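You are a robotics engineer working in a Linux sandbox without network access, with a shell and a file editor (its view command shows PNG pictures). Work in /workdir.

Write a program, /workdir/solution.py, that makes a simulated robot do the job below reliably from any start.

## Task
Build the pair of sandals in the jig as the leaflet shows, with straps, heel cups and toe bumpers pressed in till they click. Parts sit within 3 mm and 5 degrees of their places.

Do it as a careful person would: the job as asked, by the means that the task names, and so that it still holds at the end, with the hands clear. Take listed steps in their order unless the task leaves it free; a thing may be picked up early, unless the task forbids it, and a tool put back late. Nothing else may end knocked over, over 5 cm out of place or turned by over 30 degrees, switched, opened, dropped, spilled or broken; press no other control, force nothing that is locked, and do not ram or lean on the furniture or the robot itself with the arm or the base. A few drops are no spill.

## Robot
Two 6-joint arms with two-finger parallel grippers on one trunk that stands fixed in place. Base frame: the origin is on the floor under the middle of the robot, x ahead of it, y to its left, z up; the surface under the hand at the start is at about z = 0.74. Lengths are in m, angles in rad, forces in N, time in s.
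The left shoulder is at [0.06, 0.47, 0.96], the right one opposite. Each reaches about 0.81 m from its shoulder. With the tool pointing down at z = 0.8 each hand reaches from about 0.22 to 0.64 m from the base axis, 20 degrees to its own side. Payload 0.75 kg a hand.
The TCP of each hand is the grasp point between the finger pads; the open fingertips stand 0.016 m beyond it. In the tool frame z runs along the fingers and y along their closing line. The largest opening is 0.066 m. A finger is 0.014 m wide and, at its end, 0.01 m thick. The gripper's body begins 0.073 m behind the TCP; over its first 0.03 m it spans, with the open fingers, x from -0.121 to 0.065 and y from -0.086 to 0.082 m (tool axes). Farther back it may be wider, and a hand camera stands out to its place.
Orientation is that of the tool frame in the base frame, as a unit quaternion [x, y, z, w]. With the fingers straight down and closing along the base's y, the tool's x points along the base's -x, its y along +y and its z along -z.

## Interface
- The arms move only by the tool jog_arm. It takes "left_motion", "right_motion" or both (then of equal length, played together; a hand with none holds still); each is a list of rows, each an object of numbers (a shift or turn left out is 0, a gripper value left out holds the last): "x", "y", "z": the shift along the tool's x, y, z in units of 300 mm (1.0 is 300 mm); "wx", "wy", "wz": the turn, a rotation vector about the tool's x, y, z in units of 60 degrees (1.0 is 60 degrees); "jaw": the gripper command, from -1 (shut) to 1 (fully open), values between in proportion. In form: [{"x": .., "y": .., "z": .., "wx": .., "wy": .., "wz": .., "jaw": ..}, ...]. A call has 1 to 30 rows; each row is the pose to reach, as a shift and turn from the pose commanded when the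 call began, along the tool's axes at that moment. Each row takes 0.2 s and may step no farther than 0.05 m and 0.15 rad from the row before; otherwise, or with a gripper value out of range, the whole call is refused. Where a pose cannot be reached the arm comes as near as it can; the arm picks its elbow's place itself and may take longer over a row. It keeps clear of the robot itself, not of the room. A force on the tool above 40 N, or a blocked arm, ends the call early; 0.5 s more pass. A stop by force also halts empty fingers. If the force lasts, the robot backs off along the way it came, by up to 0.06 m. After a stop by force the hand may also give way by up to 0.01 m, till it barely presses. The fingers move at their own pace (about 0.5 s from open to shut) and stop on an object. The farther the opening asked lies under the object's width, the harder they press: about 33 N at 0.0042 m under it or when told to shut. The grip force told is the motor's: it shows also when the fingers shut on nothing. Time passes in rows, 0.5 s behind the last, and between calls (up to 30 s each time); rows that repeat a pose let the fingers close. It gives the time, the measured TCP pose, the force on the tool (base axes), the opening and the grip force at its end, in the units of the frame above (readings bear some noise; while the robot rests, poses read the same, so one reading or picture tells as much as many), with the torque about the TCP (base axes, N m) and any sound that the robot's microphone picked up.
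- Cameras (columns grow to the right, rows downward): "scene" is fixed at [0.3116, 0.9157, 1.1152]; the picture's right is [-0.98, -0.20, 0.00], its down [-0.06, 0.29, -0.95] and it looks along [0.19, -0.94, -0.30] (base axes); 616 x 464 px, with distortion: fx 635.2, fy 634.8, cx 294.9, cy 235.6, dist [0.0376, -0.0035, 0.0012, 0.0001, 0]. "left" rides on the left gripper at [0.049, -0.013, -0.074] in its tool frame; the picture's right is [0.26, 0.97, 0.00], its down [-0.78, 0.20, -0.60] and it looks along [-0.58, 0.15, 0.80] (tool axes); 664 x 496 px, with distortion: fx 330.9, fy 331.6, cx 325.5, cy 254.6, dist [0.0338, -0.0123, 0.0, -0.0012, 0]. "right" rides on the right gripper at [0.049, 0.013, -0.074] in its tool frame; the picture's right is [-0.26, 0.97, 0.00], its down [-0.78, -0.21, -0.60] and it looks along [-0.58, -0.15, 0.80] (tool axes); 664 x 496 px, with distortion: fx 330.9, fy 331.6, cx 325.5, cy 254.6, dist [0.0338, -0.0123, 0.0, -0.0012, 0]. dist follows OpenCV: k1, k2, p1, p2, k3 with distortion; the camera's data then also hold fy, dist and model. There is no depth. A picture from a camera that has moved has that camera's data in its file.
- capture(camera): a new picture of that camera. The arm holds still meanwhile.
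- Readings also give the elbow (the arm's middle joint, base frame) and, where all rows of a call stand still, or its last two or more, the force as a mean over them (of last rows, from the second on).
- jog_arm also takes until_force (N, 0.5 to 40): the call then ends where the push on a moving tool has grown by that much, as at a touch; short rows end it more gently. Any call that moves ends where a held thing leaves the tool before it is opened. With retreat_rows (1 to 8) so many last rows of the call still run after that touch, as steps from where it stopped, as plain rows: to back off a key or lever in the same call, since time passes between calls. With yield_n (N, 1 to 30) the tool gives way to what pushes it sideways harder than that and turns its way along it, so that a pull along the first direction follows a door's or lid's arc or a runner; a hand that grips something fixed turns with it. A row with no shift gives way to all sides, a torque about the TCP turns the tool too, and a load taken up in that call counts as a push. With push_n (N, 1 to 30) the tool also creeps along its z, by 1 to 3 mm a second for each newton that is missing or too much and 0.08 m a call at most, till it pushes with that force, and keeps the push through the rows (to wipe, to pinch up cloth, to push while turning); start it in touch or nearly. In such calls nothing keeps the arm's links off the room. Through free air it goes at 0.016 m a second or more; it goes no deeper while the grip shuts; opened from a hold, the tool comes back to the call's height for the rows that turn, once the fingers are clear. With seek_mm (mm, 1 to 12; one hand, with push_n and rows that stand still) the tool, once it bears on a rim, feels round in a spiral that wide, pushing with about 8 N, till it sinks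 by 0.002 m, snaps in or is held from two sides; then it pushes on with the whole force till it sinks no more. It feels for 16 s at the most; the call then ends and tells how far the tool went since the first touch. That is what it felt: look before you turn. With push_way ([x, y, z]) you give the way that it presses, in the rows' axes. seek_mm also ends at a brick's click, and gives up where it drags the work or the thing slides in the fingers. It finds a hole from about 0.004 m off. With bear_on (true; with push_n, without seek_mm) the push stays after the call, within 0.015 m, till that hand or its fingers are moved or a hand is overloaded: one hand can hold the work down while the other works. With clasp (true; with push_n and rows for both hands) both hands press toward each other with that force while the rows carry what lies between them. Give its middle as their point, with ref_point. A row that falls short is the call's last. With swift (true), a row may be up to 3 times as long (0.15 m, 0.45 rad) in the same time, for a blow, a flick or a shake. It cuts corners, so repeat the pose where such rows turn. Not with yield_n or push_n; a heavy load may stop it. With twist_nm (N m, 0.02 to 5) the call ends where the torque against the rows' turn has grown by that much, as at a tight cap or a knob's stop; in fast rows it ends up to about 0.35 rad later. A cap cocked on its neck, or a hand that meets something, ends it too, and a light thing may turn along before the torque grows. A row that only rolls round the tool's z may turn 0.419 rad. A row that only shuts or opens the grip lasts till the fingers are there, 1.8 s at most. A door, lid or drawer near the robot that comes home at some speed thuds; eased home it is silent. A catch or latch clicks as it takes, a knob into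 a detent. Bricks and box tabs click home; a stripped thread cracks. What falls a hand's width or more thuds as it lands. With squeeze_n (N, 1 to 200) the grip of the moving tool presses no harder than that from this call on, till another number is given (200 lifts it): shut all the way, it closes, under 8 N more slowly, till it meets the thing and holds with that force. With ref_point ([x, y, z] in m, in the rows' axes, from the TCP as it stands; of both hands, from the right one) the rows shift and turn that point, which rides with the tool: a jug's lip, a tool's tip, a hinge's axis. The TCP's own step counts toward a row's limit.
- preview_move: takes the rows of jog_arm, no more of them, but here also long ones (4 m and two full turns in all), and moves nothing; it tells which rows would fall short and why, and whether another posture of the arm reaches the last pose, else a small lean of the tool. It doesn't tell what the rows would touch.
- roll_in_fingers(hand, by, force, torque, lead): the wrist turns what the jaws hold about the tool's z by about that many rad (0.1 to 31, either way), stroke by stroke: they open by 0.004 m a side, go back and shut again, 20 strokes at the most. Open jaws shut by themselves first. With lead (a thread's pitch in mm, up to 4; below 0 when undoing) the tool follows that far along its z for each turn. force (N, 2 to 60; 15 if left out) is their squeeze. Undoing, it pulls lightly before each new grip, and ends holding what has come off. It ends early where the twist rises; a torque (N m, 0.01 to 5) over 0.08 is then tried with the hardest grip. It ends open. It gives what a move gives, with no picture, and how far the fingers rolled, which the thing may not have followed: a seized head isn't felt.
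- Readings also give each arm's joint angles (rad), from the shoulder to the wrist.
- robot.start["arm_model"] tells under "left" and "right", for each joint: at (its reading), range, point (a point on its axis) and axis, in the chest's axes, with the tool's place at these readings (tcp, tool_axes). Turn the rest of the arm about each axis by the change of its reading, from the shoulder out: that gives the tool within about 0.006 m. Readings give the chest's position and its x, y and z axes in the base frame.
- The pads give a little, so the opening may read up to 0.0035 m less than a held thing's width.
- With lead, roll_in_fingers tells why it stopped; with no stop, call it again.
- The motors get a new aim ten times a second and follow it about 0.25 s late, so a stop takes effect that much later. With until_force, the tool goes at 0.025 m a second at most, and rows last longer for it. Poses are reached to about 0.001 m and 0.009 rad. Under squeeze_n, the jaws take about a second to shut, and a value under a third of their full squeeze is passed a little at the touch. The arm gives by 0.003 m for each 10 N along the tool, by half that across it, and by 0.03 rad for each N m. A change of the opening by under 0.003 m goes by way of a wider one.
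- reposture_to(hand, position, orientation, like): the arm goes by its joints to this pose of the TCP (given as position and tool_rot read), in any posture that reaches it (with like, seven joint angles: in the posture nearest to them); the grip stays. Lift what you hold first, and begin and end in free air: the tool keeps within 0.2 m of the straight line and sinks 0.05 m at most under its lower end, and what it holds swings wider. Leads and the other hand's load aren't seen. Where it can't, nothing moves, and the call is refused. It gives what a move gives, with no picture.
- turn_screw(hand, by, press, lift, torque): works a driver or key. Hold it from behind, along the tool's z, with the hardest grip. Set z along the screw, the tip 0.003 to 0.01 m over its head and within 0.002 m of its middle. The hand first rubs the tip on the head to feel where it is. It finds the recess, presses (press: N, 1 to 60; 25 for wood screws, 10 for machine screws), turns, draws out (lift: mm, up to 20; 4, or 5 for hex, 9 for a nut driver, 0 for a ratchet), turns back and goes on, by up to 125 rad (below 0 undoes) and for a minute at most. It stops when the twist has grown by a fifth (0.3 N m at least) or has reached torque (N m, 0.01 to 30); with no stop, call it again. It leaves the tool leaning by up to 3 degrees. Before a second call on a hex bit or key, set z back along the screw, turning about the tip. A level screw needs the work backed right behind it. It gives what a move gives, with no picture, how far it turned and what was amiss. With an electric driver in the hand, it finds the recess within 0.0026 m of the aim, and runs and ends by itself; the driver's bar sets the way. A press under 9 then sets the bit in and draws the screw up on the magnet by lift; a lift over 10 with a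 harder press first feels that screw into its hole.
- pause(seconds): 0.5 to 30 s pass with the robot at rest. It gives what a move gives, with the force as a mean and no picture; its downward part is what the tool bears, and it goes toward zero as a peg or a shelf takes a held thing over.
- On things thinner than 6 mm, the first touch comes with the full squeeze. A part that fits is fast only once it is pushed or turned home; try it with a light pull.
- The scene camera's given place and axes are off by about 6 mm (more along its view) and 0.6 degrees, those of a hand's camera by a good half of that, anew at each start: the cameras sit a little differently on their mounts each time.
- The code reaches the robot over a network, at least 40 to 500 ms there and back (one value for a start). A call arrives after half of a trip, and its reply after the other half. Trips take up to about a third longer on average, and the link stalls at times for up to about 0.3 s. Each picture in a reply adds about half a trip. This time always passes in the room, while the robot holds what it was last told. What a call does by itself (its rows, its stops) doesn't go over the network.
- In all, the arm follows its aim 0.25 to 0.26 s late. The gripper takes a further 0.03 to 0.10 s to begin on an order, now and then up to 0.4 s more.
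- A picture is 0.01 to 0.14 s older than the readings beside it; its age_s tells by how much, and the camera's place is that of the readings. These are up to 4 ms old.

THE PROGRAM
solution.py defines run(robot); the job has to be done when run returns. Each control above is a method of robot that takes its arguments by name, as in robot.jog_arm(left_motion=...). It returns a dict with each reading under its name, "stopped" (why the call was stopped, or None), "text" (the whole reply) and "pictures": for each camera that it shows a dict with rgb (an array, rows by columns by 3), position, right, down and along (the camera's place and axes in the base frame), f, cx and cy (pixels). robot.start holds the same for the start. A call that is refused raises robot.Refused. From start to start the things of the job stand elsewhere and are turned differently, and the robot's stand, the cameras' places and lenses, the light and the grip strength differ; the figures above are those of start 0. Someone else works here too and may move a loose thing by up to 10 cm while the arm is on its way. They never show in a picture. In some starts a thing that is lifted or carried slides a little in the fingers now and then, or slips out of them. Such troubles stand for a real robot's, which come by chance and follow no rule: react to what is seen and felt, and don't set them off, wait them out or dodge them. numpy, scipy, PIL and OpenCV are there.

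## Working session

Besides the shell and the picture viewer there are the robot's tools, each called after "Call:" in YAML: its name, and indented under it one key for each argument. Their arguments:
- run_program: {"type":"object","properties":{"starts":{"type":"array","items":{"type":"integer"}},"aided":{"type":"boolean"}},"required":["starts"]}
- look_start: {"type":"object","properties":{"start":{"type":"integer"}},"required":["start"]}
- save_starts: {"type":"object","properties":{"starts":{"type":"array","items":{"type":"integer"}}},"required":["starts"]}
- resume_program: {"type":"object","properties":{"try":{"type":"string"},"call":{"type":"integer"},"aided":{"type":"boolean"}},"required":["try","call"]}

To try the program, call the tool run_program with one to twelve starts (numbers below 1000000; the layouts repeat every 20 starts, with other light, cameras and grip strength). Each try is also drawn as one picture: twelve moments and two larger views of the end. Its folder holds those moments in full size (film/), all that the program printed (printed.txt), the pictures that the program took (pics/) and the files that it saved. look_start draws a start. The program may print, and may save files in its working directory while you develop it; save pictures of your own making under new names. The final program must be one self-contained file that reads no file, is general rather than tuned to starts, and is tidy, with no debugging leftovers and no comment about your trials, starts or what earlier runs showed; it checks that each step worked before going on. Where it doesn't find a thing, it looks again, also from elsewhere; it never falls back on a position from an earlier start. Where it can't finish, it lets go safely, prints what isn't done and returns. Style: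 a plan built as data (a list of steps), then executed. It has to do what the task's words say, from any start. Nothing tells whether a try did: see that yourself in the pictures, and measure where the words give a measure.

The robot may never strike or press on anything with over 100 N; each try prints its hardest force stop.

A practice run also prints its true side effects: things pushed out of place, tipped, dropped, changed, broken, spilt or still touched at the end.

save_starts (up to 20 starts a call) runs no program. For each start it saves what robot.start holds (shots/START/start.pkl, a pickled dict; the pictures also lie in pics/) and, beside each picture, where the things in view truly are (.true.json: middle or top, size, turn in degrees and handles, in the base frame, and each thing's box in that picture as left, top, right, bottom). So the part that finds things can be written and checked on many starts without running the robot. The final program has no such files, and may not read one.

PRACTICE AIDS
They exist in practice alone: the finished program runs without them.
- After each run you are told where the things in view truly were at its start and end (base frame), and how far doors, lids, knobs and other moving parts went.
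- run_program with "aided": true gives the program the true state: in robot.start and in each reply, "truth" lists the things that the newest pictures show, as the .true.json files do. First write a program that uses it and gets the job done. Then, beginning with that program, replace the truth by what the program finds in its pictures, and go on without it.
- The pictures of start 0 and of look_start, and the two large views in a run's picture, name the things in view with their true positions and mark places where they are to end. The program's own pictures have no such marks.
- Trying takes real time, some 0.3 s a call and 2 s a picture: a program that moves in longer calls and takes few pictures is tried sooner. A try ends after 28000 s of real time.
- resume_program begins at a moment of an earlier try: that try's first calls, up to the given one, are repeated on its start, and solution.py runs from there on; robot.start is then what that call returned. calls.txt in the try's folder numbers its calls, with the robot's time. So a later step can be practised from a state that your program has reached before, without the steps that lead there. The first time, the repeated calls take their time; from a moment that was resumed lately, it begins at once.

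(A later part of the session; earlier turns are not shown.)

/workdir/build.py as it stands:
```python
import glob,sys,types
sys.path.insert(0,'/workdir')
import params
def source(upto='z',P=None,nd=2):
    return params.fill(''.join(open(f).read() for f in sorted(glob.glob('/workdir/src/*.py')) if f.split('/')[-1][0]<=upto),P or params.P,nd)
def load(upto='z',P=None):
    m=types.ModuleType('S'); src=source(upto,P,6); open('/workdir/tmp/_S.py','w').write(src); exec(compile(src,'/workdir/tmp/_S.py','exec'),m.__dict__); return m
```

```bash
cd /workdir && ls && wc -l src/*.py && cat mk.py dev.py && cat src/a_head.py
```

```text
build.py
dev.py
explore_lib.py
kin.py
mk.py
mkexp.py
params.json
params.py
pics
runs
shots
solution.py
src
start0
tmp
   87 src/a_head.py
  137 src/b_shapes.py
  127 src/c_models.py
  180 src/d_picture.py
  237 src/e_arm.py
  303 src/f_world.py
  104 src/g_plan.py
  281 src/h_job.py
 1456 total
import build,sys
src=build.source()
if 'final' not in sys.argv: src='import os\nfor _k in("OMP_NUM_THREADS","OPENBLAS_NUM_THREADS"): os.environ[_k]="1"\n'+src+open('/workdir/dev.py').read()
open('/workdir/solution.py','w').write(src); compile(src,'solution.py','exec'); print(len(src.split('\n')),'lines')


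# ================= development harness (not part of the final program)
import pickle as _pk, time as _tm, sys as _sys, os as _os, traceback as _tb


class _Rec:
    def __init__(self, robot):
        self._r, self.start, self.Refused, self.n, self.t, self.pics = robot, robot.start, robot.Refused, 0, 0, 0
        self.f, self.last = open("rec.pkl", "wb"), robot.start
        self._dump("start", {}, robot.start)

    def _dump(self, name, kw, r):
        r = dict(r)
        if r.get("pictures"):
            r["pictures"] = {c: dict(p, rgb=cv2.imencode(".png", p["rgb"], [cv2.IMWRITE_PNG_COMPRESSION, 1])[1]) for c, p in r["pictures"].items()}
        _pk.dump((name, kw, r), self.f); self.f.flush()

    def __getattr__(self, name):
        def call(**kw):
            r = getattr(self._r, name)(**kw)
            self.n += 1; self.t = r.get("time", self.t); self.pics += name == "capture"
            self.last = r if name != "capture" else self.last
            if r.get("stopped") or r.get("heard") or "out of reach" in r["text"]:
                print(f"   !! [{self.n}]", r.get("stopped"), r.get("heard"), "REACH" * ("out of reach" in r["text"]), r.get("left_contact_force"), r.get("right_contact_force"))
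            self._dump(name, kw, r)
            return r
        return call


def _note(self, *words):
    r = self.world.robot
    print(f"[{r.n}]", *[round(w, 4 if w < 0.07 else 2) if isinstance(w, float) else w for w in words], flush=True)


Builder.note = _note


def _state(b):
    w = b.world
    name = lambda t: None if t is None else t.name if isinstance(t, Hand) else str(t)
    return dict(cov=w.covariance, hands={h.name: dict({k: v for k, v in vars(h).items() if k not in ("robot", "load")}, load=name(h.load)) for h in w.hands.values()},
                bodies={str(x): (name(x.parent), x.pose) for x in w.bodies},
                extra={k: [name(x) for x in v] for k, v in vars(b).items() if isinstance(v, (list, set))})


def _restore(b, path):
    st, w = _pk.load(open(path, "rb")), b.world
    things = {None: None, **{h.name: h for h in w.hands.values()}, **{str(x): x for x in w.bodies}}
    w.covariance = st["cov"]
    for h in w.hands.values():
        vars(h).update(st["hands"][h.name]); h.load = things[h.load]
    for x in w.bodies:
        x.parent, x.pose = things[st["bodies"][str(x)][0]], st["bodies"][str(x)][1]
    for k, v in st["extra"].items():
        if hasattr(b, k): setattr(b, k, type(getattr(b, k))(things[x] for x in v))


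_do = Builder.do


def _do2(self, step):
    if _os.path.isdir("."):
        _pk.dump(_state(self), open(f"state_{self.world.robot.n}.pkl", "wb"))
    self.note("== STEP", *step)
    out = _do(self, step)
    _pk.dump(_state(self), open(f"state_{self.world.robot.n}.pkl", "wb"))
    return out


Builder.do = _do2
_run = run


def run(robot):
    np.set_printoptions(suppress=True, linewidth=200)
    cv2.setNumThreads(1)
    t = _tm.time()
    out, rec = _sys.stdout, _Rec(robot)
    _sys.stdout = open("log.txt", "w")
    try:
        _run(rec)
    except BaseException:
        _tb.print_exc(file=_sys.stdout)
        print("CRASH", _tb.format_exc()[-300:], file=out)
    _sys.stdout.close()
    _sys.stdout = out
    print("calls", rec.n, "pics", rec.pics, "real", round(_tm.time() - t), "cpu", round(_tm.process_time()))
"""Builds the pair of sandals in the jig, in the order of the leaflet."""
import itertools
from collections import namedtuple

import cv2
import numpy as np
from scipy.interpolate import CubicSpline
from scipy.spatial.transform import Rotation

MM = 0.001
DEG = np.pi / 180
TABLE = 0.74
UP = np.array([0.0, 0.0, 1.0])
HANDS = ("left", "right")


# ---------------------------------------------------------------- poses (4 x 4 matrices)

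def rot(vector):
    return cv2.Rodrigues(np.array(vector, float))[0]


def rotvec(matrix):
    return Rotation.from_matrix(matrix).as_rotvec()


def rx(angle):
    return rot([angle, 0, 0])


def ry(angle):
    return rot([0, angle, 0])


def rz(angle):
    return rot([0, 0, angle])


def pose(position=(0, 0, 0), axes=None):
    out = np.eye(4)
    out[:3, 3] = position
    if axes is not None:
        out[:3, :3] = axes
    return out


def inverse(a):
    return pose(-a[:3, :3].T @ a[:3, 3], a[:3, :3].T)


def apply(a, points):
    return np.asarray(points) @ a[:3, :3].T + a[:3, 3]


def nudged(a, delta):
    """The pose shifted by delta[:3] and turned about its origin by delta[3:], in the outer axes."""
    return pose(a[:3, 3] + delta[:3], rot(delta[3:]) @ a[:3, :3])


def shifted(a, shift):
    return pose(a[:3, 3] + shift, a[:3, :3])


def difference(a, b):
    """The nudge that takes pose b to pose a."""
    return np.r_[a[:3, 3] - b[:3, 3], rotvec(a[:3, :3] @ b[:3, :3].T)]


def turned(axes):
    """Takes a nudge into other axes."""
    out = np.zeros((6, 6))
    out[:3, :3] = out[3:, 3:] = axes
    return out


def yaw_of(a):
    return np.arctan2(a[1, 0], a[0, 0])


def unit(vectors):
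    return vectors / np.maximum(np.linalg.norm(vectors, axis=-1, keepdims=True), 1e-12)


def norm(vector):
    return float(np.linalg.norm(vector))
```

```bash
cd /workdir && cat src/h_job.py
```

```text
# ---------------------------------------------------------------- the job

Step = namedtuple("Step", "kind side")
PLAN = [Step("outsole", 1), Step("outsole", -1),
        Step("shank", -1), Step("shank", 1),
        Step("heel cushion", 1), Step("ball cushion", 1), Step("heel cushion", -1), Step("ball cushion", -1),
        Step("footbed", -1), Step("footbed", 1),
        Step("heel cup", -1), Step("heel cup", 1), Step("toe bumper", -1), Step("toe bumper", 1),
        Step("toe strap", 1), Step("middle strap", 1), Step("instep strap", 1),
        Step("toe strap", -1), Step("middle strap", -1), Step("instep strap", -1)]

ENTRY = {"outsole": 7, "footbed": 13, **dict.fromkeys(INSERTS, 7), **dict.fromkeys(SOCKETS, PEG)}
TIP = np.array([7.0, 0, 16]) * MM
PUSHES = (5, 9, 13, 18, 24, 30)


class Builder:
    def __init__(self, robot):
        self.world = World(robot)
        self.hands = self.world.hands

    def note(self, *words):
        pass

    # ------------------------------------------------------------ looking round

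    def lookout(self, hand, x, y, z=1.0):
        return pose([x, hand.side * y - 0.05, z], attitude(0, 0))

    def area(self, side):
        return BENCH[:2] + ((-0.05, BENCH[3]) if side > 0 else (BENCH[2], -0.05))

    def survey(self):
        world = self.world
        for hand in self.hands.values():
            hand.start_from(self.lookout(hand, 0.33, 0.19))
        for hand in self.hands.values():
            picture = world.snap(hand)
            if not calibrate_mount(hand, [picture]):
                raise Trouble("fingers not seen")
            picture.mask_fingers(hand.mount, hand.gap)
            if world.jig.pose is None:
                if not world.search(picture, hand, world.jig, BENCH):
                    raise Trouble("jig not seen")
                world.put(world.rack, None, world.jig.pose @ pose([0.18, 0, 0]), spread([15, 15, 0.05], [0.02, 0.02, 2]))
                for (kind, side), part in world.parts.items():
                    if kind in SOCKETS:
                        world.put(part, world.rack, rack_place(kind, side), SEATED)
            else:
                world.track(picture, hand, world.jig)
            for body in [world.rack] + [p for p in world.known() if p.parent is world.rack and p.side == hand.side]:
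                world.track(picture, hand, body)
            loose = [p for (kind, side), p in world.parts.items() if side == hand.side and kind not in SOCKETS]
            for x, y in ((0.36, 0.36), (0.42, 0.36), (0.30, 0.30)):
                for part in loose:
                    if part.pose is None:
                        world.search(picture, hand, part, self.area(hand.side))
                if all(part.pose is not None for part in loose) and x != 0.36:
                    break
                hand.move(self.lookout(hand, x, y))
                picture = world.look(hand, distance=0.6)
            self.note("survey", hand.name, [(str(p), p.quality and round(p.quality, 2), p.pose is not None and np.round(p.pose[:2, 3], 4)) for p in loose])

    def locate(self, part):
        """Seeks a part that is not where it was."""
        world, hand = self.world, self.hands[part.side]
        part.pose = None
        self.park(self.hands[-hand.side])
        for x, y in ((0.36, 0.33), (0.42, 0.40), (0.30, 0.25), (0.42, 0.22)):
            self.travel(hand, self.lookout(hand, x, y, 0.97))
            picture = world.look(hand, distance=0.6)
            if world.search(picture, hand, part, self.area(part.side)):
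                self.note("located", str(part), part.quality, part.pose[:2, 3])
                return
        raise Trouble(f"the {part} is nowhere to be seen")

    # ------------------------------------------------------------ moving about

    def travel(self, hand, target):
        """Goes up, over everything on the way, and down to the target or as near above it as is safe."""
        relief, tool, points = Relief(self.world), hand.tool, hand_points(hand.opening)
        if hand.load is not None:
            points = np.vstack([points, apply(hand.load.pose, hand.load.points[::3])])
        way = [nudged(tool, difference(target, tool) * share) for share in np.linspace(0, 1, 25)]
        height = max(at[2, 3] - relief.room(apply(at, points), 15) for at in way) + 0.012
        if tool[2, 3] < height - 0.004:
            hand.move(shifted(tool, UP * (height - tool[2, 3])))
        hand.move(shifted(target, UP * max(0, height - target[2, 3])))

    def park(self, hand):
        if hand.side * (hand.tool[1, 3] + 0.05) < 0.25:
            self.travel(hand, pose([0.38, hand.side * 0.3 - 0.05, 0.92], attitude(0, 10 * DEG)))

    def reach(self, hand, target, tolerance):
        for _ in range(3):
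            hand.move(target, GENTLE)
            miss = difference(hand.tool, target)
            self.note("reach", np.round(miss[:3] / MM, 1), np.round(miss[3:] / DEG, 1))
            if norm(miss[:3]) < tolerance:
                break
        return norm(miss[:3])

    # ------------------------------------------------------------ picking

    def base_of(self, part):
        """What a part is fitted into."""
        if part.kind == "outsole":
            return self.world.jig
        return self.world.parts["footbed" if part.kind in SOCKETS else "outsole", part.side]

    def goal(self, part):
        return self.world.place(self.base_of(part)) @ seat(part.kind, part.side)

    def choose_grasp(self, part):
        grasp = plan_grasp(self.world, self.hands[part.side], part, self.goal(part))
        if grasp.cost > 70:
            grasp = min(grasp, plan_grasp(self.world, self.hands[-part.side], part, self.goal(part)), key=lambda g: g.cost)
        part.pose = part.pose @ grasp.symmetry
        self.note("grasp", str(part), grasp.hand.name, round(grasp.cost), "tilt", round(np.arccos(-grasp.tool[2, 2]) / DEG),
                  "skew", round(np.arctan2(-grasp.tool[0, 1], grasp.tool[1, 1]) / DEG))
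        return grasp

    def pick(self, part):
        world = self.world
        for _ in range(4):
            grasp = self.choose_grasp(part)
            hand, expected = grasp.hand, world.place(part)
            self.park(self.hands[-hand.side])
            hand.opening = min(OPEN, grasp.width + 0.014)
            rise = UP * (apply(expected, part.points)[:, 2].max() + 0.03 - (expected @ grasp.tool)[2, 3])
            self.travel(hand, shifted(expected @ grasp.tool, rise))
            if norm(difference(hand.tool, shifted(expected @ grasp.tool, rise))[:3]) > 0.008:
                hand.move(shifted(expected @ grasp.tool, rise))
            world.look(hand, part, FOUND if part.parent is None else SEATED)
            moved = difference(world.place(part), expected)
            self.note("seen", part.quality, np.round(moved / np.repeat([MM, DEG], 3), 1))
            if (part.quality or 0) < GOOD:
                self.locate(part)
            elif norm(moved[:2]) < 0.012 and abs(moved[5]) < 10 * DEG:
                break
        else:
            raise Trouble(f"the {part} does not stay in view")
        target = world.place(part) @ grasp.tool
        if norm(difference(hand.tool, target)[:2]) > 0.003:
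            hand.move(shifted(target, rise - UP * 0.008))
        if self.reach(hand, target, 1.5 * MM) > 5 * MM:
            self.note("far off")
        hand.set_fingers(0)
        self.note("gap", hand.gap, grasp.width)
        if not -0.006 < hand.gap - grasp.width < 0.004:
            raise Trouble(f"the fingers did not close on the {part}")
        if part.parent is None:
            middle = inverse(hand.tool) @ world.place(part)
            part.pose = shifted(part.pose, -hand.tool[:3, 1] * apply(middle, apply(grasp.tool, PAD))[1])
        world.look(hand, part, spread([2, 2, 0], [0, 0, 4]) if part.parent is None else SEATED)
        sunk = ENTRY[part.kind] * (part.parent is not None)
        world.hand_over(part, hand, HELD * 4)
        hand.load = part
        self.note("held", part.quality, np.round(difference(inverse(part.pose), grasp.tool) / np.repeat([MM, DEG], 3), 1))
        if sunk:
            hand.move(shifted(hand.tool, UP * (sunk + 8) * MM), SLOW)
        return grasp

    # ------------------------------------------------------------ fitting

    def miss(self, part):
        """How far the part is from its seat: mm and degrees."""
        return difference(self.world.place(part), self.goal(part)) / np.repeat([MM, DEG], 3)

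    def tool_for(self, part, height, aside=(0, 0)):
        return shifted(self.goal(part), np.r_[aside, height] * MM) @ inverse(part.pose)

    def check_hold(self, hand, grasp):
        if hand.gap < grasp.width - 0.008:
            raise Trouble(f"the {hand.load} slipped from the fingers")

    def line_up(self, hand, grasp, height, aside):
        """Hovers with the part over its seat until the camera shows it true."""
        part = hand.load

        def error():
            miss = self.miss(part)
            return norm(miss[:2] - aside) + abs(miss[5]) * DEG * np.abs(part.box[:, :2]).max() / MM

        for _ in range(4):
            for attempt in range(5):
                hand.approach(self.tool_for(part, height, aside))
                self.check_hold(hand, grasp)
                self.note("  try", np.round(self.miss(part), 1))
                if error() < 0.7 + 0.2 * attempt:
                    break
            picture = self.world.look(hand)
            self.note("hover", np.round(self.miss(part), 1), part.quality, len(picture.seen))
            if error() < 1.2:
                break

    def sink(self, hand, height, push, aside=(0, 0)):
        hand.move(self.tool_for(hand.load, height, aside), SLOW, push)
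        self.note("sink", height, push, np.round(self.miss(hand.load), 1), hand.sounds)
        return self.miss(hand.load)[2]

    def fit_in(self, grasp):
        world, hand = self.world, grasp.hand
        part, entry = hand.load, ENTRY[hand.load.kind]
        hover = entry + (5 if part.radius > 0.05 else 4)
        self.travel(hand, self.tool_for(part, hover + 6))
        self.check_hold(hand, grasp)
        world.look(hand)
        for aside in ((0, 0), (0, 0), (1.2, 0), (-1.2, 0), (0, 1.2), (0, -1.2)):
            self.line_up(hand, grasp, hover, aside)
            if self.sink(hand, entry - 4.5, 1.5, aside) < entry - 3:
                break
            world.look(hand)
            self.note("blocked", np.round(self.miss(part), 1))
            if self.miss(part)[2] < entry - 3:
                break
        hand.sounds.clear()
        for push in PUSHES if part.kind in SOCKETS else (4, 8):
            if self.sink(hand, 0, push) < 1 and part.kind not in SOCKETS or "snap" in hand.sounds:
                break
        self.let_go(hand, OPEN if part.kind in SOCKETS else grasp.width + 0.014)
        world.look(hand, part, spread([2, 2, 3], [2, 2, 2]))
        self.note("placed", str(part), np.round(self.miss(part), 1), part.quality, hand.sounds)

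    def let_go(self, hand, opening):
        world, part = self.world, hand.load
        top = apply(world.place(part), part.points)[:, 2].max()
        world.hand_over(part, self.base_of(part), spread([1, 1, 2], [1.5, 1.5, 1]))
        hand.load = None
        hand.release(opening, top + 0.028 - hand.tool[2, 3])

    def press(self, part):
        """Presses a pegged part home with the tips of the shut fingers. Tells whether it clicked."""
        world, hand = self.world, self.hands[part.side]
        self.park(self.hands[-hand.side])
        spot = pose([WALLS[part.kind][0][-1][0] * MM if part.kind in WALLS else 0, 0, part.box[1, 2]])
        tools = [spot @ pose(axes=attitude(0, tilt * DEG)) @ pose(-TIP) for tilt in range(10, 60, 3)]
        tool = min(tools, key=lambda tool: hand.strain(self.goal(part) @ tool, 0.06))
        hand.opening = 0
        self.travel(hand, shifted(self.goal(part) @ tool, UP * 0.02))
        world.look(hand)
        for _ in range(4):
            hand.approach(shifted(world.place(part) @ tool, UP * 0.007))
            miss = difference(hand.tool, world.place(part) @ tool)[:3]
            self.note("press", str(part), part.quality, np.round(self.miss(part), 1), np.round(miss / MM, 1))
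            if norm(miss[:2]) < 1.5 * MM:
                break
        hand.sounds.clear()
        for push in (5, 10, 16):
            hand.move(self.goal(part) @ tool, SLOW, push)
            self.note("  pushed", push, np.round(difference(hand.tool, self.goal(part) @ tool)[:3] / MM, 1), hand.sounds)
            if hand.sounds:
                break
        hand.release(0, 0.025)
        world.look(hand, part, spread([1, 1, 2], [1, 1, 1]))
        self.note("  after", np.round(self.miss(part), 1), hand.sounds)
        return hand.sounds[-1:] == ["snap"]

    def do(self, step):
        part = self.world.parts[step.kind, step.side]
        for _ in range(3):
            try:
                if part.pose is None:
                    self.locate(part)
                return self.fit_in(self.pick(part))
            except Trouble as trouble:
                self.note("TROUBLE", trouble)
                for hand in self.hands.values():
                    if hand.load is not None or hand.opening == 0:
                        hand.load, part.pose = None, None
                        hand.set_fingers(OPEN)
                        hand.move(shifted(hand.tool, UP * 0.05))


def run(robot):
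    builder = Builder(robot)
    builder.survey()
    for step in PLAN:
        builder.do(step)
    for hand in builder.hands.values():
        builder.park(hand)
```

```bash
cd /workdir && cat src/g_plan.py
```

```text
# ---------------------------------------------------------------- choosing a grasp

Hold = namedtuple("Hold", "contact width heading cost")
Grasp = namedtuple("Grasp", "cost hand symmetry tool width")
PAD = np.array([3.0, 0, 12]) * MM
GRIPPER_BLOCKS = [((-0.03, 0.035), 0.088, (-0.073, -0.103)), ((0.04, 0.065), 0.028, (-0.073, -0.095)),
                  ((-0.121, -0.05), 0.04, (-0.085, -0.13))]


def cup_hold(skew):
    """Across the cup's wings; a hand that comes at it askew has to reach the farther wing, and to grip lower."""
    angle = skew * DEG
    beyond = max(19 * abs(np.sin(angle)) - 2.5, 0)
    contact = (7.5 + beyond * np.cos(angle), beyond * np.sin(angle), max(22 - 0.15 * abs(skew), 19))
    return Hold(contact, 40 * np.cos(angle) + 6, skew, 2 * abs(skew))


HOLDS = {"outsole": [Hold((-26, 0, 7.5), 54, 0, 0)],
         "footbed": [Hold((-26, 0, 7.5), 54, 0, 0)],
         "shank": [Hold((0, 0, 12), 10, 0, 0), Hold((0, 0, 12), 48, 90, 25), Hold((0, 0, 12), 48, -90, 25)],
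         "heel cushion": [Hold((0, 0, 14), 22, 0, 0)],
         "ball cushion": [Hold((0, 0, 14), 22, 0, 0), Hold((0, 0, 14), 32, 90, 25), Hold((0, 0, 14), 32, -90, 25)],
         "heel cup": [cup_hold(sign * skew) for skew in (0, 8, 16, 20, 24, 28, 32) for sign in (1, -1)],
         "toe bumper": [Hold((-5.5, 0, 10), 44, skew, 3 * abs(skew)) for skew in (0, 6, -6, 12, -12)],
         "instep strap": [Hold((0, 0, 14), 48, 0, 0)],
         "middle strap": [Hold((0, 0, 10), 60, 0, 0)],
         "toe strap": [Hold((0, 0, 9), 60, 0, 0)]}


def symmetries(part):
    """The turns that leave a part looking the same."""
    step = 15 if part.kind == "heel cushion" else 180 if part.kind in INSERTS or part.kind in ARCHES else 360
    return [pose(axes=rz(turn * DEG)) for turn in range(0, 360, step)]


def hand_points(opening):
    """Points on the fingers and on the front of the gripper's body, in the tool frame."""
    grid = np.meshgrid(np.linspace(0, 0.065, 17), np.linspace(0, 1, 6), np.linspace(0, 1, 4), (1, -1))
    back, across, out, side = (values.ravel() for values in grid)
    fingers = np.c_[-0.003 - 0.36 * back + across * (0.012 + 0.55 * back),
                    side * (opening / 2 + out * (0.005 + 0.42 * back)), 0.016 - back]
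    blocks = [np.stack(np.meshgrid(np.linspace(*xs, 6), np.arange(-y, y + MM, 0.008), zs), -1).reshape(-1, 3)
              for xs, y, zs in GRIPPER_BLOCKS]
    return np.vstack([fingers, *blocks])


class Relief:
    """A map of how high the known things stand over the bench."""
    CORNER, SIZE = np.array([0.15, -0.75]), (1400, 750)

    def __init__(self, world, but=()):
        patches = []
        for body in world.known():
            if body not in but and not isinstance(body.parent, Hand):
                for rims in body.rims:
                    rims = apply(world.place(body), rims)
                    cells = np.int32(np.rint((rims[..., :2] - self.CORNER) / MM))
                    level = abs(cells[0] - cells[1]).max() < 3
                    patches.append((rims[..., 2].max(), cells[1] if level else cv2.convexHull(np.vstack(cells))))
        behind_rack = self.CORNER[0] + np.arange(self.SIZE[1]) * MM - world.place(world.rack)[0, 3] - 0.045
        leaflet = TABLE + 1.5 * np.maximum(behind_rack, 0)
        self.maps = {0: np.tile(np.float32(leaflet), (self.SIZE[0], 1))}
        for top, outline in sorted(patches, key=lambda patch: patch[0]):
            cv2.fillPoly(self.maps[0], [outline], top)

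    def under(self, points, margin=0):
        """The greatest height within a margin (mm) of each point."""
        if margin not in self.maps:
            self.maps[margin] = cv2.dilate(self.maps[0], np.ones((2 * margin + 1,) * 2))
        cells = np.clip(np.rint((points[..., :2] - self.CORNER) / MM).astype(int), 0, np.array(self.SIZE[::-1]) - 1)
        return self.maps[margin][cells[..., 1], cells[..., 0]]

    def room(self, points, margin=0):
        return float(np.min(points[..., 2] - self.under(points, margin)))

    def crowding(self, points):
        """A cost that grows as the points come near to things."""
        return sum(cost * (self.room(points, margin) < 0) for margin, cost in ((0, 150), (2, 30), (4, 5)))


def plan_grasp(world, hand, part, goal):
    """The most upright hold that the arm reaches both where the part is and where it goes, with room for the hand."""
    relief, best = Relief(world, [part]), Grasp(np.inf, hand, None, None, None)
    ends = [(world.place(part) @ symmetry, symmetry) for symmetry in symmetries(part)]
    for hold in HOLDS[part.kind]:
        points = hand_points(min(OPEN, (hold.width + 14) * MM))
        for tilt in range(10, 68, 3):
            tool = pose(np.array(hold.contact) * MM, attitude(hold.heading * DEG, tilt * DEG)) @ pose(-PAD)
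            cost = tilt + hold.cost
            if cost < best.cost:
                cost += 3000 * hand.strain(goal @ tool, 0.06 if part.kind in SOCKETS else 0.03)
                cost += relief.crowding(apply(goal @ tool, points) + UP * 0.002)
            for start, symmetry in ends:
                at = start @ tool
                total = cost + 25 * (1 - np.cos(np.arctan2(-at[0, 1], at[1, 1]) + 0.3 * hand.side))
                if total < best.cost:
                    total += relief.crowding(apply(at, points))
                if total < best.cost:
                    total += 3000 * hand.strain(at, 0.012) + 400 * hand.strain(at, 0.035)
                if total < best.cost:
                    best = Grasp(total, hand, symmetry, tool, hold.width * MM)
    return best
```

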